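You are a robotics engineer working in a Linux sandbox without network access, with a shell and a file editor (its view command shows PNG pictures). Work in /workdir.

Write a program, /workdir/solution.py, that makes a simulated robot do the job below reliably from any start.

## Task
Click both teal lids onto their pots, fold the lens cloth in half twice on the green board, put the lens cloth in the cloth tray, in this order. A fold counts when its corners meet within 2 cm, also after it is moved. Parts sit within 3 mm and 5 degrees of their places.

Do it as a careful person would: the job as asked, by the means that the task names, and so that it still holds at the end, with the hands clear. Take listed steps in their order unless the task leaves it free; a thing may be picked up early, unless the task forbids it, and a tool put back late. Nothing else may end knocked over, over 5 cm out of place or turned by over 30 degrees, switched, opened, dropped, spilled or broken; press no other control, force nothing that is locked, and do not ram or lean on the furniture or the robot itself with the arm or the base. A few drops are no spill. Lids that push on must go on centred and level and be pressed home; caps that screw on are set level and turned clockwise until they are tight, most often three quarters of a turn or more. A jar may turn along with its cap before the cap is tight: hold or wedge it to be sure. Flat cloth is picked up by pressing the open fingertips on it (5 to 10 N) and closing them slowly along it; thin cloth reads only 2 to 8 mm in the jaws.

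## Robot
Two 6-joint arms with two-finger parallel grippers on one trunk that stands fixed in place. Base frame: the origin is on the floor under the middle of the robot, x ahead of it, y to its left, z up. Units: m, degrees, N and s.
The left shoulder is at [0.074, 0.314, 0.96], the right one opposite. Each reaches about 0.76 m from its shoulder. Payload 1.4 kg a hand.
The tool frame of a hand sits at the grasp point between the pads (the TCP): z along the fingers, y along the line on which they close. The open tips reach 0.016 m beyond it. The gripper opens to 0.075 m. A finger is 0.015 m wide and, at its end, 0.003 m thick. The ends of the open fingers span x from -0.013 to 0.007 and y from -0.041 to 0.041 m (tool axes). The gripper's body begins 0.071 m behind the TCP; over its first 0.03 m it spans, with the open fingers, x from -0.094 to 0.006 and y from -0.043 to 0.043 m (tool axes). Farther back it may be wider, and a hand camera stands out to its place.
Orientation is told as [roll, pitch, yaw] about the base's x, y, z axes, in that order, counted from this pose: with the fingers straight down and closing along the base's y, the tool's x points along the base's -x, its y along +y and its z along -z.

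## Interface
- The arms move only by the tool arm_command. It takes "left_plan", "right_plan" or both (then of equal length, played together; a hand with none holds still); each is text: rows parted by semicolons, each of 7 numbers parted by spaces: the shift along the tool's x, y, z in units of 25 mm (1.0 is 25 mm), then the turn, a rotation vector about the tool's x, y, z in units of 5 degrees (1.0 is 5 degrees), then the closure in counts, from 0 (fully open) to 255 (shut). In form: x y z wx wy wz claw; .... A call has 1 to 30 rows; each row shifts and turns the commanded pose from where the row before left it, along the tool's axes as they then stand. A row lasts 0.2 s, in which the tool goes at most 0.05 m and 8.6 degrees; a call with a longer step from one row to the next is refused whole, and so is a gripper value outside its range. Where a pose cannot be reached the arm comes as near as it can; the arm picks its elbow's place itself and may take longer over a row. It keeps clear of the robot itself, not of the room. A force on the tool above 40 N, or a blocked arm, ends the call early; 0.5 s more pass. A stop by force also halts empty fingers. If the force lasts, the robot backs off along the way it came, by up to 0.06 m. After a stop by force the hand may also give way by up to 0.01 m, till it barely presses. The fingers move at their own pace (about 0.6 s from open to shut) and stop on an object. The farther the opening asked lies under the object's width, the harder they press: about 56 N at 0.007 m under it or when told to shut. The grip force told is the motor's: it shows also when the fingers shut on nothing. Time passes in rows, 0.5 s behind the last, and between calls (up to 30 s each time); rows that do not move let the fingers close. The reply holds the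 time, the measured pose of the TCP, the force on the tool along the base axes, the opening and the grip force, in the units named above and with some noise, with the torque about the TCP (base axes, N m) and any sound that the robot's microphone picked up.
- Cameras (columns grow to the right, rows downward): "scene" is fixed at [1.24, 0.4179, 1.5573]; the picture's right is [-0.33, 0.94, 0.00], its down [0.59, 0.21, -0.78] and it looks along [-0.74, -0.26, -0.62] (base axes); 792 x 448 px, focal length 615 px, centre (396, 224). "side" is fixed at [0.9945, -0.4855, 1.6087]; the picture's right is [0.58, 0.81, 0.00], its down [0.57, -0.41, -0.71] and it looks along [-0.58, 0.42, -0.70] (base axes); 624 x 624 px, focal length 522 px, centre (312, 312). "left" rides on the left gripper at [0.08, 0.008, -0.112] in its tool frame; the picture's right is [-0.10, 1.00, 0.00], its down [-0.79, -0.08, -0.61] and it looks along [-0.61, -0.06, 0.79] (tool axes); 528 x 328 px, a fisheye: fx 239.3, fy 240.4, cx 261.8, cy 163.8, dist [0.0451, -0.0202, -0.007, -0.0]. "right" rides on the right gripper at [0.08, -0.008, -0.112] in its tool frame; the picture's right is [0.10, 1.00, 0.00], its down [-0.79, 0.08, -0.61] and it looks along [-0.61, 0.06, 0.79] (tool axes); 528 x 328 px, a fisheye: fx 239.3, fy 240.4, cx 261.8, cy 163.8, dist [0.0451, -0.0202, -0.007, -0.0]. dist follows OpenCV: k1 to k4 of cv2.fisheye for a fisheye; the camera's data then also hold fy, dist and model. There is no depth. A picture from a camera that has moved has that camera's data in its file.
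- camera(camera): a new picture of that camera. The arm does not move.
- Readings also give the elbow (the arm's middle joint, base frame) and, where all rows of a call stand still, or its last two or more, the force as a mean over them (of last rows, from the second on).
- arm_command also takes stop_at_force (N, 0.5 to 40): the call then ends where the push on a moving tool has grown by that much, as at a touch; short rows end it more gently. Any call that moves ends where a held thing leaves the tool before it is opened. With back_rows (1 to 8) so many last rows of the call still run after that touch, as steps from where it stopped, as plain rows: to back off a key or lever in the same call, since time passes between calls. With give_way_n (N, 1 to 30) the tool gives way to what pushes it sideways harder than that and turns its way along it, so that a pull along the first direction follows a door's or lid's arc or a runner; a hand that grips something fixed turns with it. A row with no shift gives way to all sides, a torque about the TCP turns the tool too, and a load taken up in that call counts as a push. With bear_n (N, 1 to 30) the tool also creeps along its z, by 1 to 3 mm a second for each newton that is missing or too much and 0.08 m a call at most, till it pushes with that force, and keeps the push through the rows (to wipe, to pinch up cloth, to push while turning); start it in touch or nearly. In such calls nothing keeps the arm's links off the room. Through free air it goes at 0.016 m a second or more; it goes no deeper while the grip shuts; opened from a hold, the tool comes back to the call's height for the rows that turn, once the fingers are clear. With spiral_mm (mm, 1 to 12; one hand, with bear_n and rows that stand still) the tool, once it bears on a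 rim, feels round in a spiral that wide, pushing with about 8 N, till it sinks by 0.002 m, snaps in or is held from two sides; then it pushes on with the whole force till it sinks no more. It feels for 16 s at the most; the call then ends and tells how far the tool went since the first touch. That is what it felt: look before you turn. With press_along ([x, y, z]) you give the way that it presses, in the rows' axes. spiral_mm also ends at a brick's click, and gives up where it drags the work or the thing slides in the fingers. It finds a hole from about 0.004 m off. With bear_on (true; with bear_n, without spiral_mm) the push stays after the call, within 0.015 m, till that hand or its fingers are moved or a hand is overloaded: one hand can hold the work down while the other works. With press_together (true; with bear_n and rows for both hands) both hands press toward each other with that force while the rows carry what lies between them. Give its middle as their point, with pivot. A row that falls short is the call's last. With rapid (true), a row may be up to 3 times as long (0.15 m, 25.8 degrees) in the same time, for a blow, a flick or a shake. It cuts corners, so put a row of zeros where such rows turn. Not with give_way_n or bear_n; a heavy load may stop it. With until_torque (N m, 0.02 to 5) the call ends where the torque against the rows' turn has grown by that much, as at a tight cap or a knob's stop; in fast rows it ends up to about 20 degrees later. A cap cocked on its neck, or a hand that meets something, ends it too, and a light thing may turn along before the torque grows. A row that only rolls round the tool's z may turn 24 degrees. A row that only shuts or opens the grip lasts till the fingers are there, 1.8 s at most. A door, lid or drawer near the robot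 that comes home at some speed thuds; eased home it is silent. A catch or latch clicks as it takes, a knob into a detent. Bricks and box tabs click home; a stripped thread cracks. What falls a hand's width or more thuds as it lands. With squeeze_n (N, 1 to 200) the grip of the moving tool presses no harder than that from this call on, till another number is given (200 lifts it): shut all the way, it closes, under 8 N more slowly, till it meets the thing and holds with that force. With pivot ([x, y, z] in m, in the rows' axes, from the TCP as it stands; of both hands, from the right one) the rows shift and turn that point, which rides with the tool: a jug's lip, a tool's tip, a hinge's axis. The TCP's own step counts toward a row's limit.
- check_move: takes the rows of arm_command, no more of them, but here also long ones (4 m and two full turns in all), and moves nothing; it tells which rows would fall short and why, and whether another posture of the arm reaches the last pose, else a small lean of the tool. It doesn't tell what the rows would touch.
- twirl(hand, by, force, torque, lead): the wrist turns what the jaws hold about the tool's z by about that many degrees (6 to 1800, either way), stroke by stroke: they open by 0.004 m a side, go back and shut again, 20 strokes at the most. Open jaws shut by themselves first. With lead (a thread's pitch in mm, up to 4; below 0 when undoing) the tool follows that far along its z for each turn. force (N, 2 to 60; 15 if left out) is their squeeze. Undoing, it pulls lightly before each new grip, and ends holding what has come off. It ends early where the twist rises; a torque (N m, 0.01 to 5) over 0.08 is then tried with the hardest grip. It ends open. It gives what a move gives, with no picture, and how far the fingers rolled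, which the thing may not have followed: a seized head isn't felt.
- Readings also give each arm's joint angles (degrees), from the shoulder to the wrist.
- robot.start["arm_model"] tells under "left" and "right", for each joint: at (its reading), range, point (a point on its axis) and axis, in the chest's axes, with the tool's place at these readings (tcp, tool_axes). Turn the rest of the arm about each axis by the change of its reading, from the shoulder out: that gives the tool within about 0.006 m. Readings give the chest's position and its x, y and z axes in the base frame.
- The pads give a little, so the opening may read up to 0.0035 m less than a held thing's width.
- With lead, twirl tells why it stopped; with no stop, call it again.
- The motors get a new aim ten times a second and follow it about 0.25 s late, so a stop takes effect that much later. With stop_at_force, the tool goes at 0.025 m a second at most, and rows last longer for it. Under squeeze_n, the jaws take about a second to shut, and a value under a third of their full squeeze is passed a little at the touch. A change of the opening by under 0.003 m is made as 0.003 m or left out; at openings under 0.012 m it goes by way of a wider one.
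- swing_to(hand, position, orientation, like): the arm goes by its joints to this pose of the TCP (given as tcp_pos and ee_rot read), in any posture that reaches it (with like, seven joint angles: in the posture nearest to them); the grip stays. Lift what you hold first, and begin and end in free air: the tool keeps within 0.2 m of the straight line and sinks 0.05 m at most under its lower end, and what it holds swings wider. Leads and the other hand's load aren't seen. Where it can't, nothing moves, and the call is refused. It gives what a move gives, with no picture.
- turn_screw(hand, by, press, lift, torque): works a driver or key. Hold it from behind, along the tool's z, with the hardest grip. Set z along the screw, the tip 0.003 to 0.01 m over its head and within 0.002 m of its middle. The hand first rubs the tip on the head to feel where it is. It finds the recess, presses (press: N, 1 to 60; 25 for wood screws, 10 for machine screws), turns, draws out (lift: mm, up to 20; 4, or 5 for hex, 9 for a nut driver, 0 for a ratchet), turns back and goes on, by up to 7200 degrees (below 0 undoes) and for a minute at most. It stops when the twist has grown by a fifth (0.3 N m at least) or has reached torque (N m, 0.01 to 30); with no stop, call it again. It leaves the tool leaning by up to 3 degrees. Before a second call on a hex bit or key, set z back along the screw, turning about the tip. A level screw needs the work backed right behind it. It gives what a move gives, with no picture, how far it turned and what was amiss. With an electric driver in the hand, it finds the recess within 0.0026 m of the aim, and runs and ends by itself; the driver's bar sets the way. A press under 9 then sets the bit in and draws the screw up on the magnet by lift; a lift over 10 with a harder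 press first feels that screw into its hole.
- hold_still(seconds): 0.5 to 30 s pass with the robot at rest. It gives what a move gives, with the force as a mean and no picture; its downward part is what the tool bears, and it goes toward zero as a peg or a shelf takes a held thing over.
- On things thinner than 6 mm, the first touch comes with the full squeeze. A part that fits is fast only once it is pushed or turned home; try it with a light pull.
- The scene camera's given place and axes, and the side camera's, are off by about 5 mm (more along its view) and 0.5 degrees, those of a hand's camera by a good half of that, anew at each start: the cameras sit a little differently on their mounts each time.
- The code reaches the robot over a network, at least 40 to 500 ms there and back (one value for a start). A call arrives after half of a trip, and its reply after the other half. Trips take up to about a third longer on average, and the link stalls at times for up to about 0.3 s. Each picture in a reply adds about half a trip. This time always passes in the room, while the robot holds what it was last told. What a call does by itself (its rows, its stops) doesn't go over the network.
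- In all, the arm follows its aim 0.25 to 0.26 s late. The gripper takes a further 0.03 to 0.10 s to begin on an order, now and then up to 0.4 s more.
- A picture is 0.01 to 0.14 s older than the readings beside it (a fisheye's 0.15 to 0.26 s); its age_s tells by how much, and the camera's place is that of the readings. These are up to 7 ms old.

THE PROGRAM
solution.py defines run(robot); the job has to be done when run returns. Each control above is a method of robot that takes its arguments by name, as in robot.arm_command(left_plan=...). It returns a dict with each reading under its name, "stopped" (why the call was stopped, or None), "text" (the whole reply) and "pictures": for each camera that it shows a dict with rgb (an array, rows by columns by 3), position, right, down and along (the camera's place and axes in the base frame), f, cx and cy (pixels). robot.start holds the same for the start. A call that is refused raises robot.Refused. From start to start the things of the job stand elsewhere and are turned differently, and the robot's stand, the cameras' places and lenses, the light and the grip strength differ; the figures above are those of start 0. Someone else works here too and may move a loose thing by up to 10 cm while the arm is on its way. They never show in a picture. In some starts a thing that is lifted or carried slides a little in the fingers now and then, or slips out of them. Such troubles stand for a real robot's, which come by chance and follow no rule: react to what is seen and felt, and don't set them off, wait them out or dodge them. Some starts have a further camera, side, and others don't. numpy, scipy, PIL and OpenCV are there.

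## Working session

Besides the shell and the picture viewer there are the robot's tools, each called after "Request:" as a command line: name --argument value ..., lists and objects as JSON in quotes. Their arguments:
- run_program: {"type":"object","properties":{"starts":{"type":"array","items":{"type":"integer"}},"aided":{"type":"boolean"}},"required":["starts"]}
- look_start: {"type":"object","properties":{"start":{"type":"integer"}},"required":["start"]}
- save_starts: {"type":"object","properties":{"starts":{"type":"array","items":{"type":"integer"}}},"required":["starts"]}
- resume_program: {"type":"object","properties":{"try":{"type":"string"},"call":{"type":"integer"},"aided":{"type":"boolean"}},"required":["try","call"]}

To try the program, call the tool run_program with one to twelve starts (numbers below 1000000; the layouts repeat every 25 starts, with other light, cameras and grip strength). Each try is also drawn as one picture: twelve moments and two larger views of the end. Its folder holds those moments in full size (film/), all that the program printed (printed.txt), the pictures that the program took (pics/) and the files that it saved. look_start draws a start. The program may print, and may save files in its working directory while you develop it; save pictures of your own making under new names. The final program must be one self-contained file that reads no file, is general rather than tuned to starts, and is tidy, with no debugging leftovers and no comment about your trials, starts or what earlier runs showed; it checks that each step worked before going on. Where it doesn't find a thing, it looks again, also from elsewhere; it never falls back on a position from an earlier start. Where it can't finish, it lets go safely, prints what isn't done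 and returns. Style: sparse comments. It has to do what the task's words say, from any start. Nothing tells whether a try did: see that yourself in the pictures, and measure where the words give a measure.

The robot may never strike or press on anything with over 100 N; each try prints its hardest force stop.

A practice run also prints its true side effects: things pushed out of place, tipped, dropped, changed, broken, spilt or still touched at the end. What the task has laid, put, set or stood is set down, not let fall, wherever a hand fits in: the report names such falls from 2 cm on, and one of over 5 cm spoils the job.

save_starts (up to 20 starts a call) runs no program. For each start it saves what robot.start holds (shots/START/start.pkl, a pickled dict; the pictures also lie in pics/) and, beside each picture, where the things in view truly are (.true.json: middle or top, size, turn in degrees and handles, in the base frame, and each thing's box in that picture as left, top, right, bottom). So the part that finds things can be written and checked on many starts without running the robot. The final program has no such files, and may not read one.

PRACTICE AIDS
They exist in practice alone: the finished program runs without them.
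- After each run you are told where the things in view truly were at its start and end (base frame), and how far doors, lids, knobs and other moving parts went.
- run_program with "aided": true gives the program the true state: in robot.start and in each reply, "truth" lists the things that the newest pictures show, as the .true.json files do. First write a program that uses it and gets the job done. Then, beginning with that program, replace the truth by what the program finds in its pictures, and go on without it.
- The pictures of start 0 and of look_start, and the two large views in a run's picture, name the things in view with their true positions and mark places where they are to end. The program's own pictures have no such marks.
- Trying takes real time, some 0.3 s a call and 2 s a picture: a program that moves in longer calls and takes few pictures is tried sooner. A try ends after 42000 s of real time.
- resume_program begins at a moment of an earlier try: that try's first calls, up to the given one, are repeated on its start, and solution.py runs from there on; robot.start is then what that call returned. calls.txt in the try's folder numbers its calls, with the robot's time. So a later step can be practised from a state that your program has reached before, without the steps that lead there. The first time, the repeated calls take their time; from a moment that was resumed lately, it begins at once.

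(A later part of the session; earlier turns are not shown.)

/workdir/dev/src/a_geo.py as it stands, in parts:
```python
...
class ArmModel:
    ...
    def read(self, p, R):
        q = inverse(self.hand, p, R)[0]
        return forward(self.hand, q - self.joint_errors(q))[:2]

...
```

```bash
cd /workdir/dev; sed -n 270,335p src/f_cloth.py; cat src/d_see.py; cat src/dbg.py; cat src/h_run.py
```

```text
        def pose(out, z, opening=width):
            p = at(self.board.place((x, BOARD_HALF[1] + out)), TABLE_Z + z)
            R = rolled(p, self.board.yaw, self.ROLL, self.TILT)[1]
            return (*touching(p - R[:, 1] * opening / 2, R), opening)

        self.check(arms.swing({hand: pose(0.028, 0.11)}) or arms.go(hand, pose(0.028, 0.02), rest=1))
        arms.settle({hand: pose(0.028, 0.015)}, 0.001, 2)
        arms.go(hand, pose(0.028, 0.003), step=0.006)
        arms.press({hand: -2 * UP})
        z = (arms.pose(hand)[0] - pose(0.028, 0)[0])[2] + 0.001
        arms.relax(hand)
        for z in z + vec(0.0005, 0.0025, 0.0045):
            if not arms.go(hand, pose(0.028, z), pose(0.001, z), step=0.008, rest=1, stop_at_force=12):
                break
        else:
            raise Trouble("the way under the cloth is barred")
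        arms.settle({hand: pose(0, z)}, 0.001, 2, stop_at_force=12)
        off = mm(arms.pose(hand)[0] - pose(0, z)[0]); arms.look(hand); arms.look('scene')  # DEBUG
        arms.go(hand, pose(0, z + 0.013), pose(-0.005, z + 0.016, 0.6 * width), pose(-0.008, z + 0.017, 0.012),
                pose(-0.008, z + 0.017, 0), step=0.005, rest=3)
        arms.grip({hand: 0.0}, squeeze_n=200)
        log(self, 'faces z', mm(z), off, 'w', arms.width(hand)); arms.look(hand)  # DEBUG
        if not self.holds(hand):
            raise Trouble("the fingers did not get under the cloth")
        self.held[hand] = 0.0


class Cloth(Handling):
    """Spreads the cloth, folds it twice and lays it in the tray; what goes wrong is begun anew."""

    OVERHANG = 0.014
    free_corner = None  # The way, on the board, in which a corner is known to lie on top.

    def run(self, tries=20):
        for self.attempt in range(tries):
            near = self.locate()
            try:
                self.spread(near)
                self.fold()
                self.put_away()
                again('tray')  # DEBUG
                return
            except Trouble as trouble:
                note(self, 'SLIP', trouble)  # DEBUG
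                print(f"Beginning the cloth anew: {trouble}.")
                self.set_down()
                if self.arms.robot.t > LIMIT: return  # DEBUG
        raise Trouble("the cloth would not fold neatly")

    # ------------------------------------------------------------ spreading

    def corner_grip(self, hand, tip):
        """A ridge along one of its edges leaves a corner smooth."""
        sense, pull = 1 if hand == "left" else -1, self.pull_at(hand, tip)
        return self.level_grip(hand, tip.place + 0.033 * tip.inward, bearing(tip.inward) + vec(45, -45) * sense,
                               self.board.yaw - 90 * sense - pull)

    def pull_at(self, hand, tip):
        return bearing(self.arms.tip(OTHER[hand])[:2] - tip.place if self.held else tip.inward)

    def pinch_corner(self, hand, tip, grip=None):
        pull, other = self.pull_at(hand, tip), OTHER[hand]
        self.pinch(hand, grip or self.corner_grip(hand, tip), tip.place, pull)
        if other in self.held:
            self.held[other] += self.pull(other) - (pull + 180)


# ---------------------------------------------------------------- seeing the cloth

SIDE, PILE_Z = 0.318, BOARD_Z + 0.003
TOP = Plan((0.2, -0.76), (0.86, 0.76), 0.002)


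def cloth_map(view, board, level=None):
    """Cells of TOP that a picture shows as cloth, and those that it shows as bare board or wood."""
    beyond = board.beyond(TOP.xy)
    image, seen = TOP.draw(view, view.smooth(0.6), level or board.height(TOP.xy) + 0.002)
    r, g, b = image.transpose(2, 0, 1)
    tint = np.dstack([r - (g + b) / 2, 0.866 * (g - b)]) / (image.max(-1) + 8)[..., None]
    hue, strength = np.degrees(np.arctan2(tint[..., 1], tint[..., 0])), norm(tint)
    glare = r > 244
    warm = seen & (hue > 20) & (hue < 66) & (strength > 0.2)

    def usual(cells, otherwise):
        return np.median(tint[cells], 0) if cells.sum() > 200 else otherwise

    def off(colour, palest, deepest):
        share = np.clip(tint @ colour / (colour @ colour), palest, deepest)
        return norm(tint - share[..., None] * colour)

    def blueness(t):
        return (1 - t[..., 0] - t[..., 1] / 1.732) / (1.01 - t[..., 0] + t[..., 1] / 1.732)

    wood = usual(warm & (beyond > 0.01) & (strength < np.quantile(strength[warm], 0.97)) & (
        np.abs(board.local(TOP.xy)[..., 0]) < 0.3), 0.38 * toward(36))
    yellow = usual(opened(warm & (hue > bearing(wood) + 4) & (strength > norm(wood) + 0.1), 2),
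                   0.58 * toward(bearing(wood) + 11))
    from_cloth, from_wood = off(yellow, 0.55, 1.4), off(wood, 0.1, 1.7)
    on_board = (hue > 20) & (hue < 72) & (strength > 0.17)
    on_wood = (from_cloth < 0.09) & np.where(glare, blueness(tint) < blueness(0.6 * yellow + 0.4 * wood), from_cloth < from_wood)
    cloth = seen & np.where(beyond < -0.005, on_board, on_wood)
    cloth &= r > 0.4 * np.quantile(r[warm], 0.8)
    green = (hue > 80) & (strength > 0.1) & (beyond < 0.005) & (g > 40)
    return cloth, seen & ~cloth & (green | (from_wood < 0.06) & (r > 60) & (strength > 0.12) & (beyond > -0.005))


class Shape:
    """The cloth's outline from above; what any picture shows as bare is left out, and what none shows is as before."""

    def __init__(self, maps, before=None):
        cloth, bare = (np.any(parts, 0) for parts in zip(*maps))
        if before is not None:
            cloth |= before.mask
        parts = blobs(opened(ndimage.binary_fill_holes(closed(opened(cloth & ~bare, 2), 2)), 2), 0.004 / TOP.cell ** 2)
        if not parts:
            raise Trouble("the cloth could not be found")
        self.mask = parts[0]
        self.area = self.mask.sum() * TOP.cell ** 2
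        self.middle = TOP.xy[self.mask].mean(0)
        points = ndimage.gaussian_filter1d(TOP.place(outline(self.mask)), 1.2, axis=0, mode="wrap")[::-1]
        run = np.r_[0, np.cumsum(norm(np.diff(points, axis=0)))]
        self.rim = np.c_[tuple(np.interp(np.arange(0, run[-1], TOP.cell), run, points[:, k]) for k in (0, 1))]

    def depth(self, xy):
        """How far within the outline these places lie."""
        contour = self.rim.astype(np.float32)
        return np.array([cv2.pointPolygonTest(contour, tuple(map(float, p)), True) for p in np.reshape(xy, (-1, 2))])

    def along(self, index, length):
        return self.rim[int(round(index + length / TOP.cell)) % len(self.rim)]

    def tips(self):
        ahead, behind = (unit(np.roll(self.rim, k, 0) - self.rim) for k in (-12, 12))
        convex = ahead[:, 0] * behind[:, 1] > ahead[:, 1] * behind[:, 0]
        sharp = np.where(convex, (ahead * behind).sum(1), -1)
        peaks = (sharp == ndimage.maximum_filter1d(sharp, 21, mode="wrap")) & (sharp > -0.7)
        return [Tip(self.rim, i) for i in np.flatnonzero(peaks)]

    def farthest(self, way):
        """The tip that lies farthest along that bearing, or the outline's end where it is blunt."""
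        end = Tip(self.rim, np.argmax(self.rim @ toward(way)))
        return max(self.tips() + [end], key=lambda tip: tip.place @ toward(way) - 0.02 * (tip is end))


def fit_line(points):
    """A point of the line through these points, and its direction from the first to the last."""
    middle = points.mean(0)
    way = np.linalg.svd(points - middle, full_matrices=False)[2][0]
    return middle, way * np.sign(way @ (points[-1] - points[0]))


def meeting(a, b):
    return a[0] + a[1] * ((b[0] - a[0]) @ across(b[1])) / (a[1] @ across(b[1]) + 1e-9)


class Tip:
    """A point of the outline, with the ways its two edges leave it and how far they run straight."""

    def __init__(self, rim, index):
        self.index = index
        sides = [rim[(index + sense * np.arange(len(rim) // 2)) % len(rim)] for sense in (1, -1)]
        lines = [fit_line(side[4:20]) for side in sides]
        self.ways = [line[1] for line in lines]
        self.angle = np.degrees(np.arccos(np.clip(self.ways[0] @ self.ways[1], -1, 1)))
        self.inward = unit(self.ways[0] + self.ways[1])
        self.place = meeting(*lines) if norm(meeting(*lines) - rim[index]) < 0.01 else rim[index]
        self.runs = [TOP.cell * next((k for k in range(8, len(side)) if np.abs(
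            (side[3:k] - side[3]) @ across(unit(side[k] - side[3]))).max() > 0.003 + k * TOP.cell / 40), len(side))
            for side in sides]


class Box(Board):
    """The rectangle that fits most of an outline, with its yaw near the given one."""

    def __init__(self, rim, yaw):
        angle = cv2.minAreaRect((rim * 1000).astype(np.float32))[2]
        super().__init__((0, 0), yaw + wrap(angle - yaw, 90))
        low, high = self.local(rim).min(0), self.local(rim).max(0)

        def misses(x):
            self.centre, self.half, self.yaw = x[:2], x[2:4], 300 * x[4]
            return self.beyond(rim)

        guess = np.r_[self.place((low + high) / 2), (high - low) / 2 - 0.003, self.yaw / 300]
        self.ragged = np.quantile(np.abs(misses(least_squares(misses, guess, loss="soft_l1", f_scale=0.001).x)), 0.9)
        self.rim = self.local(rim)

    def span(self, axis, part):
        """Size along an axis, measured that part of the way out along the other."""
        near = self.rim[np.abs(self.rim[:, 1 - axis] - part * self.half[1 - axis]) < 0.02, axis]
        return np.median(near[near > 0]) - np.median(near[near < 0]) if (near > 0).any() and (near < 0).any() else 0.0

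import json as _json, pickle as _pickle, os as _os
LIMIT=520
AGAIN=[]
def again(where):
    if AGAIN and AGAIN[0]==where: AGAIN.pop(0); raise Trouble('again')
class Spy:
    """Development only: logs calls, keeps the truth and the pictures."""
    def __init__(s,robot):
        s.r=robot; s.start=robot.start; s.Refused=robot.Refused; s.n=0; s.f=open('log.jsonl','w'); s.g=open('notes.txt','w'); s.truth={}; s.keep(robot.start); s.t=robot.start.get('time',0); s.p=open('pics.pkl','wb')
    def keep(s,r):
        new={}
        for t in r.get('truth') or []:
            if 'centre' in t: new.setdefault(t['name'],[]).append(t)
        s.truth.update(new)
    def say(s,*a): print(f'[{s.n}] t{round(s.t)}',*a,file=s.g,flush=True)
    def __getattr__(s,name):
        def f(**k):
            r=getattr(s.r,name)(**k); s.n+=1; s.keep(r); s.t=r.get('time',s.t)
            d={a:b for a,b in r.items() if a not in('pictures','text','truth')}; d['n']=s.n; d['call']=name
            d['args']={a:(b if not a.endswith('_plan') else b.count(';')+1) for a,b in k.items()}
            d['truth']=[t for n in('lens cloth','teal lid','lens pad holder','green board','cloth tray') for t in s.truth.get(n,[])]
            s.f.write(_json.dumps(d,default=lambda o:np.asarray(o).tolist())+'\n'); s.f.flush()
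            return r
        return f
    def lids(s): return [(mm(l['centre']),l['tilt']) for l in s.truth.get('teal lid',[])]
_look=Arms.look
def _keeping(arms,name):
    v=_look(arms,name); spy=arms.robot; d=dict(v.__dict__); d['rgb']=cv2.imencode('.jpg',v.rgb[...,::-1],[cv2.IMWRITE_JPEG_QUALITY,97,cv2.IMWRITE_JPEG_SAMPLING_FACTOR,cv2.IMWRITE_JPEG_SAMPLING_FACTOR_444])[1]
    _pickle.dump((spy.n,name,d),spy.p); spy.p.flush(); return v
Arms.look=_keeping
def mm(v): return np.round(np.asarray(v)*1000).astype(int).tolist()
def cloth_truth(spy): return (spy.truth.get('lens cloth') or [None])[0]
def say_hand(arms,h,t=''):
    r=arms.reply; arms.robot.say(t,h,'tip',mm(arms.tip(h)),'F',r.get(h+'_mean force',r[h+'_force']),'w',r[h+'_width'],r['stopped'] or '')
def log(cl,*a): cl.arms.robot.say('  ',*a)
def tipinfo(cl,tip,hand=None):
    c=cloth_truth(cl.arms.robot); s=f'tip{mm(cl.board.local(tip.place))} a{round(tip.angle)} runs{mm(tip.runs)}'
    if c: d=norm(true_corners(cl)[:,:2]-cl.board.local(tip.place)); s+=f' c{d.argmin()}:{mm(d.min())}'
    return s+(f' dist{mm(norm(tip.place-cl.arms.tip(hand)[:2]))}' if hand else '')
def boxinfo(cl,b): return f'box{mm(2*b.half)} at{mm(cl.board.local(b.centre))} yaw{b.yaw-cl.board.yaw:.0f} rag{mm(b.ragged)} wx{mm([b.span(0,k) for k in(.6,-.6)])} wy{mm([b.span(1,k) for k in(.6,-.6)])}'
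def true_corners(cl):
    spy=cl.arms.robot; P=np.array(cloth_truth(spy)['own_corners']); t=(spy.truth.get('green board') or [None])[0]; B=Board(t['centre'][:2],cl.board.yaw) if t else cl.board
    return np.c_[B.local(P),P[:,2]-BOARD_Z]
def note(cl,t,*more,cams=('scene',)):
    a=cl.arms; spy=a.robot
    if t in('hung','hang','laid','primed','SLIP','straddle','scoop'):
        for c in cams: a.look(c)
    c=cloth_truth(spy); x=''
    if c:
        P=true_corners(cl); k=np.argsort(P[:,1]); x=f"{mm(P[:,:2])}"
        if t in('layed',): x=f'pairs {mm(P[k[2]]-P[k[3]])} {mm(P[k[0]]-P[k[1]])} span {mm(P[k[2:],1].mean()-P[k[:2],1].mean())}'
        if t in('quarter','tray','hang','laid','scoop'): Q=P[getattr(cl,'order',[0,1,2,3])]; x=f'GAP {mm(norm(P[:,None]-P[None]).max())} rel {mm((Q-Q.mean(0))[:,:3 if t=="hang" else 2])}'.replace(' ','').replace('GAP','GAP ').replace('rel',' rel')
        if t=='half': x=''
        x+=f" open {c['lies_open']} top {mm(c['top_z']-BOARD_Z)}"
    spy.say(t,*more,x,*[f'{h[0]}:w{a.width(h)}' for h in cl.held])
def closeups(cl,b):
    a=cl.arms; K=at(b.place(b.half*(1,-1)),BOARD_Z)
    try: a.reach({'left':(*overhead(a,'left',K+vec(-.02,.02,0),.2),.075)}); a.look('left'); log(cl,'closeup')
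    except Trouble: pass
def save_cal(arms,board,key):
    _os.makedirs('/workdir/dev/cal',exist_ok=True)
    _pickle.dump(({h:(m.errors,m.mount) for h,m in arms.models.items()},arms.fixed_poses,board.centre,board.yaw),open(f'/workdir/dev/cal/{key}.pkl','wb'))
def run_key(): return _os.path.basename(_os.getcwd()).split('start')[1].split('_')[0]
def load_cal(robot):
    sh=_pickle.load(open(f'/workdir/shots/{run_key()}/start.pkl','rb'))
    keep=robot.start; robot.start=sh; arms=Arms(robot); robot.start=keep
    if 'left_tcp_pos' not in keep: keep=robot.hold_still(seconds=0.5)
    arms.reply=keep; arms.asked={h:arms.reading(h) for h in HANDS}; arms.opening={h:(0.0 if keep[h+'_finger_force']>3 else min(FULL_WIDTH,arms.width(h))) for h in HANDS}
    m,arms.fixed_poses,c,y=_pickle.load(open(f'/workdir/dev/cal/{run_key()}.pkl','rb'))
    for h in HANDS: arms.models[h].errors,arms.models[h].mount=m[h]
    return arms,Board(c,y)
def begin(robot):
    spy=Spy(robot)
    if _os.path.exists(f'/workdir/dev/cal/{run_key()}.pkl'):
        arms,board=load_cal(spy)
        if spy.start.get('time',1)==0: arms.park(*HANDS)
    else:
        arms=Arms(spy); board=rough_board(arms.look('scene')); arms.park(*HANDS); board,ok=calibrate(arms,board); spy.say('calibrated',ok); save_cal(arms,board,run_key())
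    _pickle.dump((board.centre,board.yaw),open('board.pkl','wb'))
    return arms,board
def guarded(f):
    import traceback
    try: f()
    except Exception: open('notes.txt','a').write('[0] t0 CRASH '+' | '.join(l.strip() for l in traceback.format_exc().splitlines()[::-1] if '^' not in l and '~' not in l)[:400]+'\n')
def corners_now(cl):
    if not cloth_truth(cl.arms.robot): return ''
    cl.arms.look('scene'); return str(mm(true_corners(cl))).replace(' ','')
def stripinfo(cl,box,strip):
    c=cloth_truth(cl.arms.robot)
    if not c: return ''
    P=np.array(c['own_corners']); L=np.c_[box.local(P),P[:,2]]; out=[]
    for s in(-1,1):
        Q=L[L[:,0]*s>0]; Q=Q[np.argsort(Q[:,2])]
        if len(Q)==2: out.append(mm((Q[0]-Q[1])[:2]))
    return f'STAG {out} miss{mm(strip.local(box.centre))}'.replace(', ',',')
def reheld(cl):
    cl.held={h:0. for h in HANDS if cl.arms.opening[h]==0 and cl.holds(h)}
    cl.arms.look('scene'); t=cl.arms.robot.truth.get('teal lid',[]); cl.pots=[vec(*l['centre'][:2]) for l in t]
def sideinfo(cl,grips):
    c=cloth_truth(cl.arms.robot)
    if not c: return ''
    P=np.array(c['own_corners'])[:,:2]; out=[]
    for h,(xy,yaw,tilt) in grips.items():
        L=Board(xy,yaw+90).local(P); L=L[L[:,0]>0]; out.append(mm(L[np.abs(L[:,1]).argmin()]))
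    return str(out).replace(' ','')


# ---------------------------------------------------------------- the job

def prepare(arms):
    """Find the board, and learn from its edge where the hands and the cameras truly are."""
    arms.park(*HANDS)
    board = search(arms, "right", RIGHT_PLACES[1::-1], rough_board, "the green board")
    for _ in range(3):
        board, agreed = calibrate(arms, board)
        if agreed:
            break
    return board


def run(robot):
    arms, work = Arms(robot), None
    to_do = ["clicking both lids onto their pots", "folding the cloth twice and laying it in its tray"]
    try:
        board = prepare(arms)
        work = Lids(arms, board)
        work.run()
        print(f"Done: {to_do.pop(0)}.")
        work = Cloth(arms, board, work.pressed)
        work.run()
        print(f"Done: {to_do.pop(0)}.")
    except (Trouble, robot.Refused) as trouble:
        print(f"Stopped because {trouble}. Not done: {'; '.join(to_do)}.")
        with suppress(Trouble, robot.Refused):
            if work:
                work.set_down()
    with suppress(robot.Refused):
        arms.park(*HANDS)
```

```bash
cd /workdir/dev; cat src/b_robot.py; cat st.py n.sh cm.py x fin
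```

```text
# ---------------------------------------------------------------- the robot

def plans(rows):
    """Each hand's rows of shift, turn and opening, written as the robot takes them."""
    return {hand + "_plan": ";".join(
        " ".join(f"{v:.4f}" for v in np.r_[shift / 0.025, np.degrees(turn) / 5])
        + f" {round(255 * (1 - opening / FULL_WIDTH))}" for shift, turn, opening in steps)
        for hand, steps in rows.items()}


class Arms:
    """Moves the hands through true poses and takes pictures with corrected cameras."""

    def __init__(self, robot):
        self.robot = robot
        self.reply = robot.start
        self.models = {hand: ArmModel(hand, robot.start) for hand in HANDS}
        self.fixed = [name for name in robot.start["pictures"] if name not in HANDS]
        self.fixed_poses = {}
        self.asked = {hand: self.reading(hand) for hand in HANDS}
        self.opening = {hand: FULL_WIDTH if self.width(hand) > 0.07 else 0.0 for hand in HANDS}
        self.push = {hand: np.zeros(3) for hand in HANDS}
        self.heard = ""

    def reading(self, hand):
        turn = Rotation.from_euler("xyz", self.reply[hand + "_ee_rot"], degrees=True).as_matrix()
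        return np.array(self.reply[hand + "_tcp_pos"], float), turn @ DOWN

    def pose(self, hand):
        return self.models[hand].true(*self.reading(hand))

    def aimed(self, hand):
        return self.models[hand].true(*self.asked[hand])

    def tip(self, hand):
        p, R = self.pose(hand)
        return p + R @ TIP

    def width(self, hand):
        return self.reply[hand + "_width"]

    def force(self, hand):
        return np.array(self.reply.get(hand + "_mean force", self.reply[hand + "_force"]), float)

    def correct(self, name, view):
        if name in HANDS:
            view.tool = self.models[name].true_tool(*view.told)
            view.p, view.R = self.models[name].true_camera(*view.told)
        elif name in self.fixed_poses:
            view.p, view.R = self.fixed_poses[name]
        return view

    def look(self, name):
        if name in HANDS:
            # A picture is older than the readings beside it, so the soft arm has to come to rest first.
            self.reply = self.robot.hold_still(seconds=0.7)
        return self.correct(name, View(self.robot.camera(camera=name)["pictures"][name]))

    def send(self, rows, **options):
        self.reply = self.robot.arm_command(**plans(rows), **options)
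        self.heard += str(self.reply.get("heard", ""))
        short = [f"out of reach in {why}" for key, why in self.reply.items() if "out of reach" in key]
        stopped = self.reply["stopped"] or (short[0] if short else None)
        for hand, steps in rows.items():
            self.opening[hand] = steps[-1][2]
            if stopped:
                self.asked[hand], self.push[hand] = self.reading(hand), np.zeros(3)
        return stopped

    def follow(self, paths, skips=4, **options):
        """Play lists of (position, axes, opening), one row each; returns why it stopped, if it did."""
        now, steps = {hand: self.asked[hand] for hand in paths}, []
        for row in zip(*paths.values()):
            ends = {hand: self.models[hand].read(*goal[:2]) for hand, goal in zip(paths, row)}
            count = max(rows_needed(now[hand], ends[hand], 0.049, 8.4) for hand in paths)
            steps += [{hand: (*between(now[hand], ends[hand], i / count), goal[2]) for hand, goal in zip(paths, row)}
                      for i in range(1, count + 1)]
            now = ends
        now = dict(self.asked)
        for first in range(0, len(steps), 30):
            rows = {hand: [] for hand in paths}
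            for step in steps[first:first + 30]:
                for hand, (P, Q, opening) in step.items():
                    p, R = now[hand]
                    rows[hand].append((R.T @ (P - p), rot_log(R.T @ Q), opening))
                    now[hand] = P, Q
            stopped = self.send(rows, **options)
            if stopped: self.robot.say('STOP', stopped[:90], [self.width(h) for h in paths])  # DEBUG
            if not stopped:
                continue
            # The way goes on past a pose out of reach, and after a loose fold has dropped out of the jaws.
            short = stopped.startswith("out of reach")
            if short or "left the tool" in stopped and all(self.width(hand) > 0.0005 for hand in paths):
                row = int(re.search(r"\d+", stopped)[0])
                rest = steps[first + (row + 2 if short else max(row - 1, 1)):] or steps[-1:] * (row + first < len(steps))
                if rest and skips:
                    return self.follow({hand: [(*self.models[hand].true(*step[hand][:2]), step[hand][2]) for step in rest]
                                        for hand in paths}, skips - 1, **options)
                if all(norm(steps[-1][hand][0] - self.reading(hand)[0]) < 0.015 for hand in paths):
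                    return None
            return stopped
        for hand in paths:
            # The commanded pose is not told, so its estimate is drawn toward the readings.
            off = norm(now[hand][0] - self.reading(hand)[0]) + 1e-6
            self.asked[hand] = between(now[hand], self.reading(hand), max(0.25, 1 - 0.003 / off))
        return None

    def move(self, goals, step=0.04, turn=7.5, rest=0, **options):
        """Straight legs through goals, which hold for each hand a list of (position, axes[, opening])."""
        paths = {hand: [] for hand in goals}
        now = {hand: (*self.aimed(hand), self.opening[hand]) for hand in goals}
        for leg in zip(*goals.values()):
            count = max(rows_needed(now[hand], goal, step, turn) for hand, goal in zip(goals, leg))
            for hand, goal in zip(goals, leg):
                opening = goal[2] if len(goal) > 2 else now[hand][2]
                paths[hand] += [(*between(now[hand], goal, i / count), opening) for i in range(1, count + 1)]
                now[hand] = (goal[0], goal[1], opening)
        return self.follow({hand: path + path[-1:] * rest for hand, path in paths.items()}, **options)

    def go(self, hand, *goals, **options):
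        return self.move({hand: goals}, **options)

    def settle(self, goals, within=0.001, tries=3, **options):
        """Make up for what the soft joints leave the hands short of their poses."""
        for _ in range(tries):
            rows = {}
            for hand, goal in goals.items():
                (p, R), (P, Q) = self.reading(hand), self.models[hand].read(*goal[:2])
                shift, turn = R.T @ (P - p), rot_log(R.T @ Q)
                if within < norm(shift) < 0.03:
                    rows[hand] = [(0.85 * shift, 0.6 * turn.clip(-0.05, 0.05), self.opening[hand])]
            if not rows or self.send(rows, **options):
                break
        for hand in goals:
            self.asked[hand] = self.reading(hand)

    def shift(self, shifts):
        """Shift the hands' aims by one row, however far the hands lag behind them."""
        stopped = self.send({hand: [(self.asked[hand][1].T @ shift, np.zeros(3), self.opening[hand])]
                             for hand, shift in shifts.items()})
        self.asked.update({hand: self.reading(hand) for hand in shifts})
        return stopped

    def fits(self, paths):
        """Whether the arms can take these poses one after the other, clear of the trunk and of each other."""
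        rows = {}
        for hand, path in paths.items():
            poses = [self.asked[hand]] + [self.models[hand].read(*pose) for pose in path]
            rows[hand] = [(R.T @ (P - p), rot_log(R.T @ Q), self.opening[hand]) for (p, R), (P, Q) in zip(poses, poses[1:])]
        return not any("would meet" in str(why) for why in self.robot.check_move(**plans(rows)).values())

    def grip(self, openings, rows=1, **options):
        """Change the openings evenly over so many rows, with the arms still."""
        still = np.zeros(3)
        return self.send({hand: [(still, still, w) for w in np.linspace(self.opening[hand], width, rows + 1)[1:]]
                          for hand, width in openings.items()}, **options)

    def press(self, forces, pace=1.5, rest=1):
        """Change the force with which fingertips push on what they touch, by pace newtons a row."""
        forces = {hand: np.zeros(3) + force for hand, force in forces.items()}
        count = min(28, 1 + int(max(norm(force - self.push[hand]) for hand, force in forces.items()) / pace))
        rows = {}
        for hand, force in forces.items():
            ramp = list(np.linspace(self.push[hand], force, count + 1)) + [force] * rest
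            poses = [pushing(hand, *self.asked[hand], f) for f in ramp]
            rows[hand] = [(R.T @ (P - p), rot_log(R.T @ Q), self.opening[hand])
                          for (p, R), (P, Q) in zip(poses, poses[1:])]
            self.push[hand] = force
        return self.send(rows)

    def relax(self, *hands):
        self.press({hand: 0 for hand in hands}, pace=4, rest=0)
        self.asked.update({hand: self.reading(hand) for hand in hands})

    def swing(self, goals, rest=0):
        """Go to poses along straight lines in the joints, which keeps within their ranges."""
        joints = {hand: (inverse(hand, *self.aimed(hand))[0], inverse(hand, *goal[:2])[0])
                  for hand, goal in goals.items()}

        def sweep(count):
            return {hand: [forward(hand, a + (b - a) * t)[:2] for t in np.linspace(0, 1, count + 1)]
                    for hand, (a, b) in joints.items()}

        paths = sweep(max(rows_needed(a, b, 0.045 / 8, 7.8 / 8)
                          for path in sweep(8).values() for a, b in zip(path, path[1:])))
        openings = {hand: goal[2] if len(goal) > 2 else self.opening[hand] for hand, goal in goals.items()}
        return self.follow({hand: [(*pose, openings[hand]) for pose in path[1:] + path[-1:] * rest]
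                            for hand, path in paths.items()})

    def reach(self, goals):
        """Swing empty hands to poses, by way of their parking places if something is in the way."""
        if not self.swing(goals):
            return None
        self.park(*goals)
        return self.swing(goals)

    def park(self, *hands):
        """Draw hands back beside the trunk, out of the cameras' way."""
        self.swing({hand: forward(hand, vec(25 if hand == "left" else -25, -22, 118, 58, 0, 0))[:2] for hand in hands})


# ---------------------------------------------------------------- the board and calibration

BENCH = Plan((0.2, -0.8), (0.9, 0.85), 0.003)


class Board:
    half = BOARD_HALF

    def __init__(self, centre, yaw):
        self.centre, self.yaw = np.asarray(centre, float), yaw

    def local(self, xy):
        return (np.asarray(xy)[..., :2] - self.centre) @ rot_z(self.yaw)[:2, :2]

    def place(self, local):
        return self.centre + np.asarray(local) @ rot_z(self.yaw)[:2, :2].T

    def beyond(self, xy):
        return (np.abs(self.local(xy)) - self.half).max(-1)

    def height(self, xy):
        return np.where(self.beyond(xy) < 0, BOARD_Z, TABLE_Z)

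    def misfit(self, p, rays):
        """Angles by which rays from p miss the board's edge."""
        steep = np.maximum(-rays[:, 2], 0.05)
        reach = (p[2] - BOARD_Z) / steep
        return self.beyond(p + rays * reach[:, None]) / reach * np.sqrt(steep)


def rough_board(view):
    image, seen = BENCH.draw(view, view.smooth(), BOARD_Z)
    for part in blobs(opened((hues(image)[0] > 0.09) & seen, 4), 0.06 / BENCH.cell ** 2):
        centre, size, angle = cv2.minAreaRect(outline(part))
        if np.all(np.abs(np.array(size) * BENCH.cell - 0.35) < 0.06):
            return Board(BENCH.place(centre), wrap(angle, 90))
    return None


def board_edge(view, board):
    """Rays, in the camera's axes, to where the board's green top meets the wood."""
    image = view.smooth()
    grid = np.indices(image.shape[:2])[::-1].transpose(1, 2, 0)
    near = board.beyond(view.on_level(grid, BOARD_Z)) < 0.08
    parts = blobs(opened((hues(image)[0] > 0.08) & near, 1), 500)
    if not parts:
        return np.zeros((0, 3))
    points, inner, outer = edge_points(view, parts[0], image[..., 1] - image[..., 0])
    return view.own_rays(points[(hues(inner)[0] > 0.1) & (hues(outer)[0] < -0.09)][::3])


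def calibrate(arms, board):
    """Fit the arms' and cameras' errors, and the board's place, to pictures of the board's edge."""
    postures = ((8, 25, 80, 62, -16, -55), (4, 12, 105, 35, -12, -65), (0, 40, 62, 62, 0, 0),
                (-4, 22, 96, 35, 5, 68), (-12, 8, 95, 54, 21, 50), (0, 16, 88, 62, -4, 0))
    shots = []
    for hand in ("right", "left"):
        mirror = vec(1, 1, 1, 1, 1, 1) if hand == "right" else vec(-1, 1, 1, 1, -1, -1)
        for posture in postures:
            q = mirror * posture + vec(heading(hand, board.centre), 0, 0, 0, 0, 0)
            arms.swing({hand: forward(hand, q)[:2]}, rest=2)
            shots.append((hand, arms.look(hand)))
        arms.park(hand)
    fixed = [(name, arms.look(name)) for name in arms.fixed]
    edges = [board_edge(view, board) for _, view in shots + fixed]

    def unpack(x):
        for k, hand in enumerate(HANDS):
            arms.models[hand].errors = ArmModel.USUAL + ArmModel.SPREAD * x[3 + 15 * k:18 + 15 * k]
        for k, (name, view) in enumerate(fixed):
            shift, turn = x[33 + 6 * k:39 + 6 * k].reshape(2, 3)
            arms.fixed_poses[name] = (view.told[0] + view.told[1] @ (shift * vec(0.005, 0.005, 0.01)),
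                                      rot_exp(np.radians(0.5 * turn)) @ view.told[1])
        return Board(board.centre + 0.02 * x[:2], board.yaw + 3 * x[2])

    def misfits(x):
        fitted = unpack(x)
        views = [arms.correct(name, view) for name, view in shots + fixed]
        return [fitted.misfit(view.p, rays @ view.R.T) * view.focal[0] for view, rays in zip(views, edges)]

    def cost(x, scale):
        pixels = np.concatenate(misfits(x))
        return np.r_[0.35 * np.sign(pixels) * scale * np.sqrt(np.log1p((pixels / scale) ** 2)), x]

    x = np.zeros(33 + 6 * len(fixed))
    for scale in (12, 3, 1.2):
        x = least_squares(cost, x, args=(scale,), max_nfev=12, ftol=1e-3).x
    good = [len(m) > 30 and np.mean(np.abs(m) < 3) > 0.6 for m in misfits(x)]
    return unpack(x), all(sum(g for g, (name, _) in zip(good, shots) if name == hand) >= 5 for hand in HANDS)
import sys,glob,re
for a in sys.argv[2:]:
  for f in sorted(glob.glob(f'/workdir/runs/{int(a):03}_start*/notes.txt'),key=lambda f:int(f.split('start')[1].split('/')[0].split('_')[0])):
    s=f.split('start')[1].split('/')[0]; L=open(f).read().splitlines()
    if sys.argv[1]=='-':
        out=[]
        for l in L:
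            m=re.match(r'\[(\d+)\] t(\d+) +(\w+)(.*)',l)
            if not m: continue
            n,t,k,r=m.groups()
            if k=='lids': out.append(f'lids@{t}'+('' if len(re.findall(r'79[67]\], 0',r))==2 else '!!'))
            elif k=='calibrated' and 'False' in r: out.append('CAL!!')
            elif k=='SLIP': out.append(f'X[{n}]'+r.split('[[')[0].strip().replace('the cloth ','')[:22]+'|')
            elif k=='pinch': out.append('p' if float(r.split()[-1])>.0005 else 'm')
            elif k in('trail','triangle','flat','fetch'): out.append({'trail':'T','triangle':'^','flat':'F','fetch':'fetch'}[k])
            elif k=='stretch': out.append('s'+str(eval(r)[-1]))
            elif k=='CRASH': out.append('CRASH')
            elif k=='layed': out.append('l')
            elif k=='half': p=re.search(r'pairs (\[.*?\]) (\[.*?\])',r); out.append('H%d'%max(sum(x*x for x in eval(q))**.5 for q in p.groups())+f'[{n}]')
            elif k in('quarter','tray') and 'GAP' in r: out.append(k[0].upper()*(1+(k=='tray'))+re.search(r'GAP (\d+)',r)[1]+f'[{n}]'+'|'*(k=='tray'))
        print(f'{s:>4}',re.sub(r'(?<=[pmT^F]) (?=[pmT^F]\b|[T^] )','',' '.join(out)),'t',L[-1].split()[1] if L else '')
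    else:
        for l in L:
            if re.search(sys.argv[1],l): print(f'{int(a)}_{s}',l[:230])
#!/bin/bash
# n.sh [regex]: compact notes of the newest run(s)
r=$(ls -d /workdir/runs/*_start* | sed 's/.*runs.//; s/_.*//' | sort -n | tail -1); for d in /workdir/runs/${2:-$r}_start*; do grep -E "${1:-.}" $d/notes.txt | sed -e 's/, /,/g' -e 's/runs\[[^]]*\]//g' -e 's/ wx\[[^]]*\] wy\[[^]]*\]//' -e 's/ t[0-9]* */ /' | cut -c1-${C:-170}; done
import sys
exec(open('/workdir/dev/v.py').read().split("if __name__")[0])
for a in sys.argv[1:]:
    run,r=a.split(':'); run=rn(run); lo,hi=map(int,r.split('-')); B=boardof(run); last=None
    for n,d in logs(run).items():
        T=[t for t in d['truth'] if t['name']=='lens cloth']
        if lo<=n<=hi and T:
            P=np.array(T[0]['own_corners']); s=str(np.round(np.c_[B.local(P),P[:,2]-.762]*1000).astype(int).tolist()).replace(' ','')
            if s!=last: print(a.split(':')[0],n,s,d.get('left_width'),d.get('right_width')); last=s
#!/bin/bash
cd /workdir/dev; printf 'def run(robot):\n    global LIMIT\n    arms,board=begin(robot); cl=Cloth(arms,board); %s\n' "$1" > src/e_p.py; ./b $2 e_p.py
#!/bin/bash
# the final file, without the development lines
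cd /workdir/dev/src; cat a_geo.py b_robot.py c_lids.py d_see.py f_cloth.py h_run.py | grep -v '# DEBUG$' > /workdir/solution.py; python3 -m py_compile /workdir/solution.py && echo built final; python3 -m pyflakes /workdir/solution.py 2>/dev/null; grep -nE "\b(mm|note|log|say|again|LIMIT)\(" /workdir/solution.py | grep -v np.log
```

```bash
cd /workdir/dev; cat v.py; ls ../runs | tail -30 | tr '\n' ' '; grep -h "faces z" ../runs/1[4-7]*/notes.txt | awk '{print $NF}' | sort | uniq -c | tr '\n' ';'; C=200 ./n.sh . 172
```

```text
import os; os.environ.setdefault('MODS','a_geo b_robot c_lids d_see f_cloth')
exec(open('/workdir/dev/dl.py').read())
def pics(run):
    out=[]; f=open(f'/workdir/runs/{run}/pics.pkl','rb')
    while True:
        try: n,c,d=pickle.load(f)
        except Exception: return out
        d['rgb']=cv2.imdecode(d['rgb'],1)[...,::-1].copy(); out.append((n,c,mkview(d)))
def logs(run): return {d['n']:d for d in map(json.loads,open(f'/workdir/runs/{run}/log.jsonl'))}
def boardof(run): return Board(*pickle.load(open(f'/workdir/runs/{run}/board.pkl','rb')))
def rn(a): r,s=a.split('_'); return f'{int(r):03}_start{s}'
if __name__=='__main__':
    # v.py mode cols size RUN_START:n,n,a-b ...   mode: raw | top (cloth map from above) | crop
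    mode,cols,S=sys.argv[1],int(sys.argv[2]),int(sys.argv[3]); ims=[]
    for a in sys.argv[4:]:
        run,ns=a.split(':'); run=rn(run); L=logs(run); B=boardof(run); P=pics(run); want=[]
        for t in ns.split(','):
            if '-' in t: lo,hi=map(int,t.split('-')); want+=[p for p in P if lo<=p[0]<=hi]
            else: want.append([p for p in P if p[0]<=int(t)][-1])
        for n,c,v in want:
            T=[t for t in L[n]['truth'] if t['name']=='lens cloth']; W=float(os.environ.get('W',.5))
            if mode=='raw': im=cv2.resize(v.rgb,None,fx=S/v.width,fy=S/v.width,interpolation=cv2.INTER_AREA)
            elif mode=='top':
                m=T[0]['centre'][:2] if T else B.centre; im,px=topimg(v,m,W/2,z=.762,cell=W/S)
                try:
                    Sh=Shape([cloth_map(v,B)]); cv2.polylines(im,[px(Sh.rim)],True,(0,0,255),1)
                    for t in Sh.tips(): cv2.circle(im,tuple(px(t.place).tolist()),2,(255,255,255),-1)
                except Trouble: pass
                for j,p in enumerate(T[0]['own_corners'] if T else []): w=tuple(px(p).tolist()); cv2.circle(im,w,3,(255,0,0),1); cv2.putText(im,str(j),w,0,.45,(255,0,0),1)
            else:
                cc=np.array(T[0]['centre'])+vec(0,0,.01); u=v.pixel(cc); k=S/(W*v.focal[0]/norm(cc-v.p))
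                if c in HANDS: u=v.pixel(v.tool[0]+v.tool[1]@TIP); k=S/float(os.environ.get("PX",400))
                o=vec(S/2,S*.42); im=cv2.warpAffine(v.rgb,np.c_[k*np.eye(2),o-k*u],(S,int(S*.8)),flags=cv2.INTER_CUBIC)
                for j,p in enumerate(T[0]['own_corners']): w=tuple(np.round((v.pixel(p)-u)*k+o).astype(int).tolist()); cv2.circle(im,w,3,(255,0,0),1); cv2.putText(im,str(j),w,0,.45,(255,0,0),1)
            ims.append(label(im,f'{run[1:].replace("start","")} {n} {c}'))
    grid(ims,min(cols,len(ims)),'/workdir/dev/s1.png')
149_start6 149_start7 149_start8 149_start9 150_start11 150_start21 151_start11 151_start21 152_start11 153_start108 153_start112 154_start8 155_start8 156_start8 157_start8 158_start8 159_start8 160_start8 161_start8 162_start8 163_start8 164_start7 165_start10 166_start10 167_start10 168_start7 169_start8 170_start7 171_start10 172_start7       1 0.0;      1 0.0003;      1 0.0006;      1 0.0014;      5 0.0018;      5 0.0019;      7 0.002;      6 0.0021;      4 0.0022;      3 0.0024;      1 0.0028;      2 0.0029;      1 0.0032;      2 0.0038;      1 0.004;      1 0.0041;      2 0.0042;      1 0.0043;[6] flat area 0.88 across 312 tip[102,144] a92  c0:1 tip[85,-168] a91  c3:1 [[102,143],[-138,145],[-156,-144],[84,-168]] open 0.86 top 21
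[7] spreadbox box[284,311] at[-45,-3] yaw-3 rag4
[12] sides [[151,20],[142,-27]]
[19] pinch l yaw -96 tilt 35.0 off [2,-1,4] [1,0,4] w 0.002
[19] pinch r yaw -96 tilt -0.0 off [-1,0,4] [1,-1,4] w 0.002
[25] slant {'left': (40,22)}
[28] hung span 265 260 [[-198,157],[-183,158],[120,195],[107,219]] open 0.11 top 188 l:w0.002 r:w0.0023
[31] STOP out of reach in row 5 (row 5: the arm would meet the other arm; short by 0.004 m and 0.0 d [0.0447,0.0449]
[32] STOP out of reach in row 1 (row 1: the arm would meet the other arm; short by 0.029 m and 1.0 d [0.0447,0.0449]
[39] half box[313,158] at[-26,72] yaw9 rag7 STAG [[-11,-4],[6,-20]] miss[-1,-18]  open 0.5 top 16
[42] edge 1 true [[-169,-12],[-157,-8],[149,-28],[143,-8]]
[50] pinch l yaw -84 tilt 32.5 off [0,-1,5] [0,-1,4] w 0.002
[50] pinch r yaw 96 tilt 35.0 off [0,1,4] [2,2,4] w 0.0017
[54] arch [-24,-20,-13,-7,-4,-1,2,8,11,11,13,14] [[-169,121,1],[-177,117,2],[113,151,1],[71,173,1]]
[65] pinch l yaw -84 tilt 32.5 off [-1,0,3] [5,-1,3] w 0.0023
[69] arch [-29,-25,-18,-11,-8,-6,-4,-3,-3,-2,-2,-1] [[-145,146,1],[-157,132,3],[89,165,1],[27,180,1]]
[72] hung span 136 134 [[-160,203],[-169,191],[-168,192],[-144,214]] open 0.09 top 204 r:w0.0017 l:w0.0023
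[74] laid tip [27,183] GAP 84 rel[[-11,5],[-26,-4],[-20,-4],[57,3]] open 0.24 top 52 r:w0.0017 l:w0.0023
[84] quarter box[172,159] at[-28,117] yaw-9 rag8 jut [28,3] GAP 83 rel[[-10,5],[-26,-3],[-21,-5],[56,3]] open 0.28 top 21
[98] faces z 5 [0,1,-1] w 0.0032
[104] hang GAP 253 rel[[7,-14,63],[-6,-12,55],[-2,-24,61],[2,50,-180]] open 0.14 top 256 l:w0.0032
[109] laid GAP 136 rel[[-3,28],[-12,38],[-14,24],[29,-91]] open 0.23 top 30 l:w0.0032
[116] tray box[161,140] at[-77,558] yaw-11 rag10 jut [462,432] GAP 142 rel[[-5,41],[-12,38],[-13,18],[29,-97]] open 0.24 top 29
[0] CRASH <run_path>.Trouble: the folds are uneven | raise Trouble("the folds are uneven") | File "solution.py",line 1661,in packet | self.packet(tray.centre,tray.floor + 0.006,tray.yaw) | File "solut
```

```bash
cd /workdir/dev; python3 v.py raw 2 700 172_7:42,54; grep -h "edge \|arch\|half\|quarter\|tray" ../runs/{169,170,171}*/notes.txt | cut -c1-170
```

```text
(no output)
```

View /workdir/dev/s1.png

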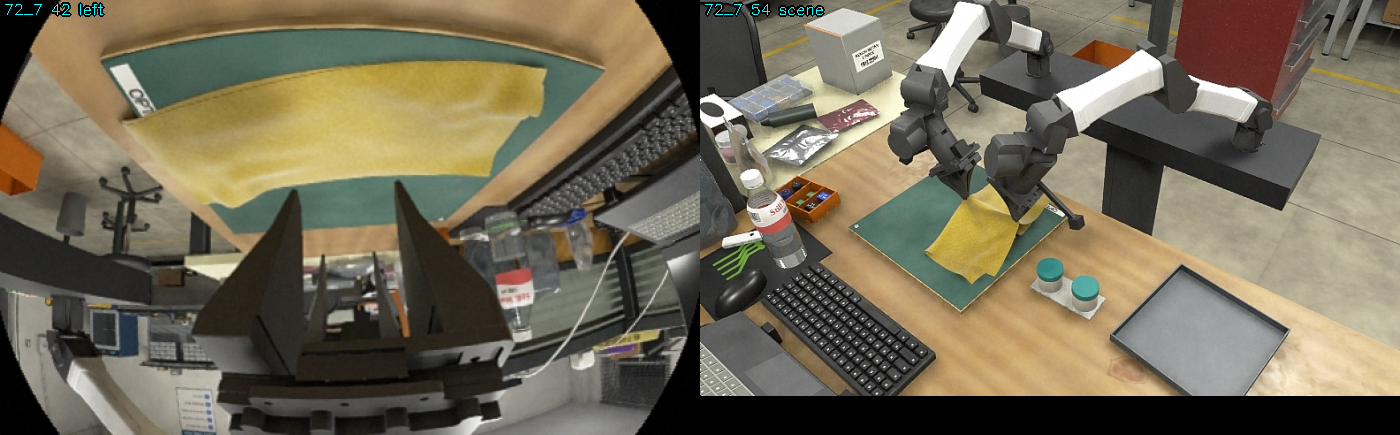

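```bash
cd /workdir/dev; cat > prof.py <<'E'
import sys
exec(open('/workdir/dev/v.py').read().split("if __name__")[0])
import matplotlib; matplotlib.use('Agg'); import matplotlib.pyplot as plt
E
python3 -c "import matplotlib" 2>&1; sed -n '/^class View/,/^class Plan/p' src/a_geo.py; grep -H "edge \|arch\|half\|quarter\|tray\|sides" ../runs/16[0-9]*/notes.txt ../runs/17[01]*/notes.txt | cut -c9-170
```

```text
Traceback (most recent call last):
  File "<string>", line 1, in <module>
    import matplotlib
ModuleNotFoundError: No module named 'matplotlib'
class View:
    """A picture with its camera."""

    def __init__(self, picture):
        self.rgb = np.ascontiguousarray(picture["rgb"])
        self.height, self.width = self.rgb.shape[:2]
        self.p = np.array(picture["position"], float)
        self.R = nearest_rotation(np.transpose([picture["right"], picture["down"], picture["along"]]))
        self.told = self.p, self.R
        self.focal = vec(picture["f"], picture.get("fy", picture["f"]))
        self.centre = vec(picture["cx"], picture["cy"]) - 0.5
        self.fisheye = picture.get("model") == "fisheye"
        self.dist = np.array(picture.get("dist", np.zeros(4)), float)
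        self.tool = None

    def bend(self, angle):
        q, k = angle * angle, self.dist
        return angle * (1 + q * (k[0] + q * (k[1] + q * (k[2] + q * k[3]))))

    def pixel(self, points):
        X = (np.asarray(points, float) - self.p) @ self.R
        if not self.fisheye:
            return X[..., :2] / np.maximum(X[..., 2:], 1e-3) * self.focal + self.centre
        r = norm(X[..., :2]) + 1e-12
        scale = self.bend(np.minimum(np.arctan2(r, X[..., 2]), 1.45)) / r
        return X[..., :2] * scale[..., None] * self.focal + self.centre

    def own_rays(self, pixels):
        m = (np.asarray(pixels, float) - self.centre) / self.focal
        if not self.fisheye:
            return unit(np.concatenate([m, np.ones_like(m[..., :1])], -1))
        r = np.minimum(norm(m), 1.35) + 1e-12
        angle = r
        for _ in range(8):
            angle = angle + r - self.bend(angle)
        return np.concatenate([unit(m) * np.sin(angle)[..., None], np.cos(angle)[..., None]], -1)

    def rays(self, pixels):
        return self.own_rays(pixels) @ self.R.T

    def on_level(self, pixels, z):
        d = self.rays(pixels)
        return self.p + d * ((z - self.p[2]) / np.minimum(d[..., 2], -1e-3))[..., None]

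    def inside(self, pixels, border=2):
        ok = np.all((pixels >= border) & (pixels <= vec(self.width, self.height) - 1 - border), -1)
        return ok & (norm((pixels - self.centre) / self.focal) < 1.08) if self.fisheye else ok

    def sample(self, image, pixels):
        pixels = np.asarray(pixels)
        return ndimage.map_coordinates(image, [pixels[..., 1], pixels[..., 0]], order=1, mode="nearest")

    def smooth(self, sigma=0.7):
        return cv2.GaussianBlur(self.rgb.astype(np.float32), (0, 0), sigma)


def hues(image):
    """Log ratios of green to red and of blue to green."""
    logs = np.log(np.asarray(image, np.float32) + 6)
    return logs[..., 1] - logs[..., 0], logs[..., 2] - logs[..., 1]


class Plan:
160_start8/notes.txt:[71] t407 quarter box[165, 163] at[-72, 1] yaw-3 rag2 wx[166, 164] wy[164, 163] GAP 9 rel[[-6,0],[3,4],[2,-1],[1,-2]] open 0.27 top 10
161_start8/notes.txt:[12] t408 quarter box[156, 158] at[-31, 117] yaw-5 rag3 wx[158, 156] wy[156, 160] jut 16 GAP 10 rel[[-4,-5],[-4,4],[3,1],[4,0]] open 0.25 top
162_start8/notes.txt:[49] t472 tray box[171, 154] at[-65, 542] yaw-1 rag5 wx[172, 168] wy[154, 153] in tray [-6, 9] out -16 GAP 9 rel[[-2,-3],[-4,4],[2,2],[3,-2]]
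164_start7/notes.txt:[48] t330 half box[329, 163] at[-34, 61] yaw17 rag11 wx[295, 331] wy[180, 160] STAG [[-55,-25],[46,-72]] miss[-8,-12]  open 0.55 top 15
164_start7/notes.txt:[0] t0 CRASH try: f() |          ~^^ |   File "solution.py", line 1776, in <lambda> |     arms,board=begin(robot); cl=Cloth(arms,board); rehe
165_start10/notes.txt:[35] t318 half box[312, 163] at[-19, -98] yaw2 rag11 wx[301, 325] wy[166, 154] STAG [[-2,29],[16,-30]] miss[-8,-8]  open 0.51 top 20
165_start10/notes.txt:[38] t323    edge -4 true [[-145, -4], [-143, -33], [140, 5], [156, -26]]
165_start10/notes.txt:[50] t341    arch 61 79 [[-154,-31,1],[-161,-58,9],[88,-18,5],[93,-58,10]]
165_start10/notes.txt:[65] t365 quarter box[168, 167] at[-33, 107] yaw4 rag4 wx[168, 166] wy[167, 160] jut [5, 16] GAP 46 rel[[-5,2],[-16,3],[19,19],[3,-24]] open
165_start10/notes.txt:[0] t0 CRASH 776, in <lambda> |     arms,board=begin(robot); cl=Cloth(arms,board); reheld(cl); guarded(lambda:(cl.fold(),cl.put_away())) |  
166_start10/notes.txt:[37] t320 half box[313, 162] at[-25, -102] yaw4 rag12 wx[303, 325] wy[170, 151] STAG [[-8,27],[-11,33]] miss[-14,-12]  open 0.5 top 24
166_start10/notes.txt:[40] t325    edge -4 true [[-141, -8], [-133, -35], [145, 6], [156, -27]]
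166_start10/notes.txt:[52] t343    arch 59 77 [[-158,-41,1],[-158,-68,1],[79,-14,4],[81,-49,11]]
166_start10/notes.txt:[67] t367 quarter box[171, 172] at[-31, 109] yaw3 rag9 wx[172, 157] wy[172, 154] jut [11, 19] GAP 44 rel[[-9,-3],[-17,11],[15,15],[11,-23]] 
166_start10/notes.txt:[103] t417 tray box[311, 113] at[-171, -662] yaw-48 rag31 wx[148, 151] wy[141, 91] jut [-689, -920] GAP 228 rel[[-78,46],[-87,54],[68,-21],[
166_start10/notes.txt:[0] t0 CRASH <run_path>.Trouble: the folds are uneven | raise Trouble("the folds are uneven") | File "solution.py", line 1635, in packet | s
167_start10/notes.txt:[12] t272    sides [[156,29],[153,-13]]
167_start10/notes.txt:[34] t314 half box[317, 155] at[-11, -75] yaw-1 rag4 wx[318, 314] wy[153, 159] STAG [[-7,-1],[6,-14]] miss[0,0]  open 0.5 top 16
167_start10/notes.txt:[37] t319    edge -4 true [[-153, 4], [-146, 4], [165, -12], [159, 3]]
167_start10/notes.txt:[49] t337    arch 51 66 [[-132,7,1],[-149,-5,2],[147,-31,2],[115,0,7]]
167_start10/notes.txt:[64] t362 quarter box[161, 207] at[-30, 89] yaw-4 rag19 wx[161, 125] wy[164, 213] jut [18, 8] GAP 216 rel[[-11,102],[-8,-114],[28,-90],[-9,1
168_start7/notes.txt:[12] t266    sides [[150,15],[139,-23]]
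168_start7/notes.txt:[37] t314 half box[319, 159] at[-18, 77] yaw7 rag8 wx[311, 319] wy[156, 163] STAG [[-22,-27],[18,-20]] miss[5,-14]  open 0.51 top 18
168_start7/notes.txt:[0] t0 CRASH <run_path>.Trouble: the doubled cloth is out of reach | raise Trouble("the doubled cloth is out of reach") | File "solution.py",
171_start10/notes.txt:[0] t0 CRASH <run_path>.Trouble: the cloth's sides are out of reach | raise Trouble("the cloth's sides are out of reach") | File "solution.p
```

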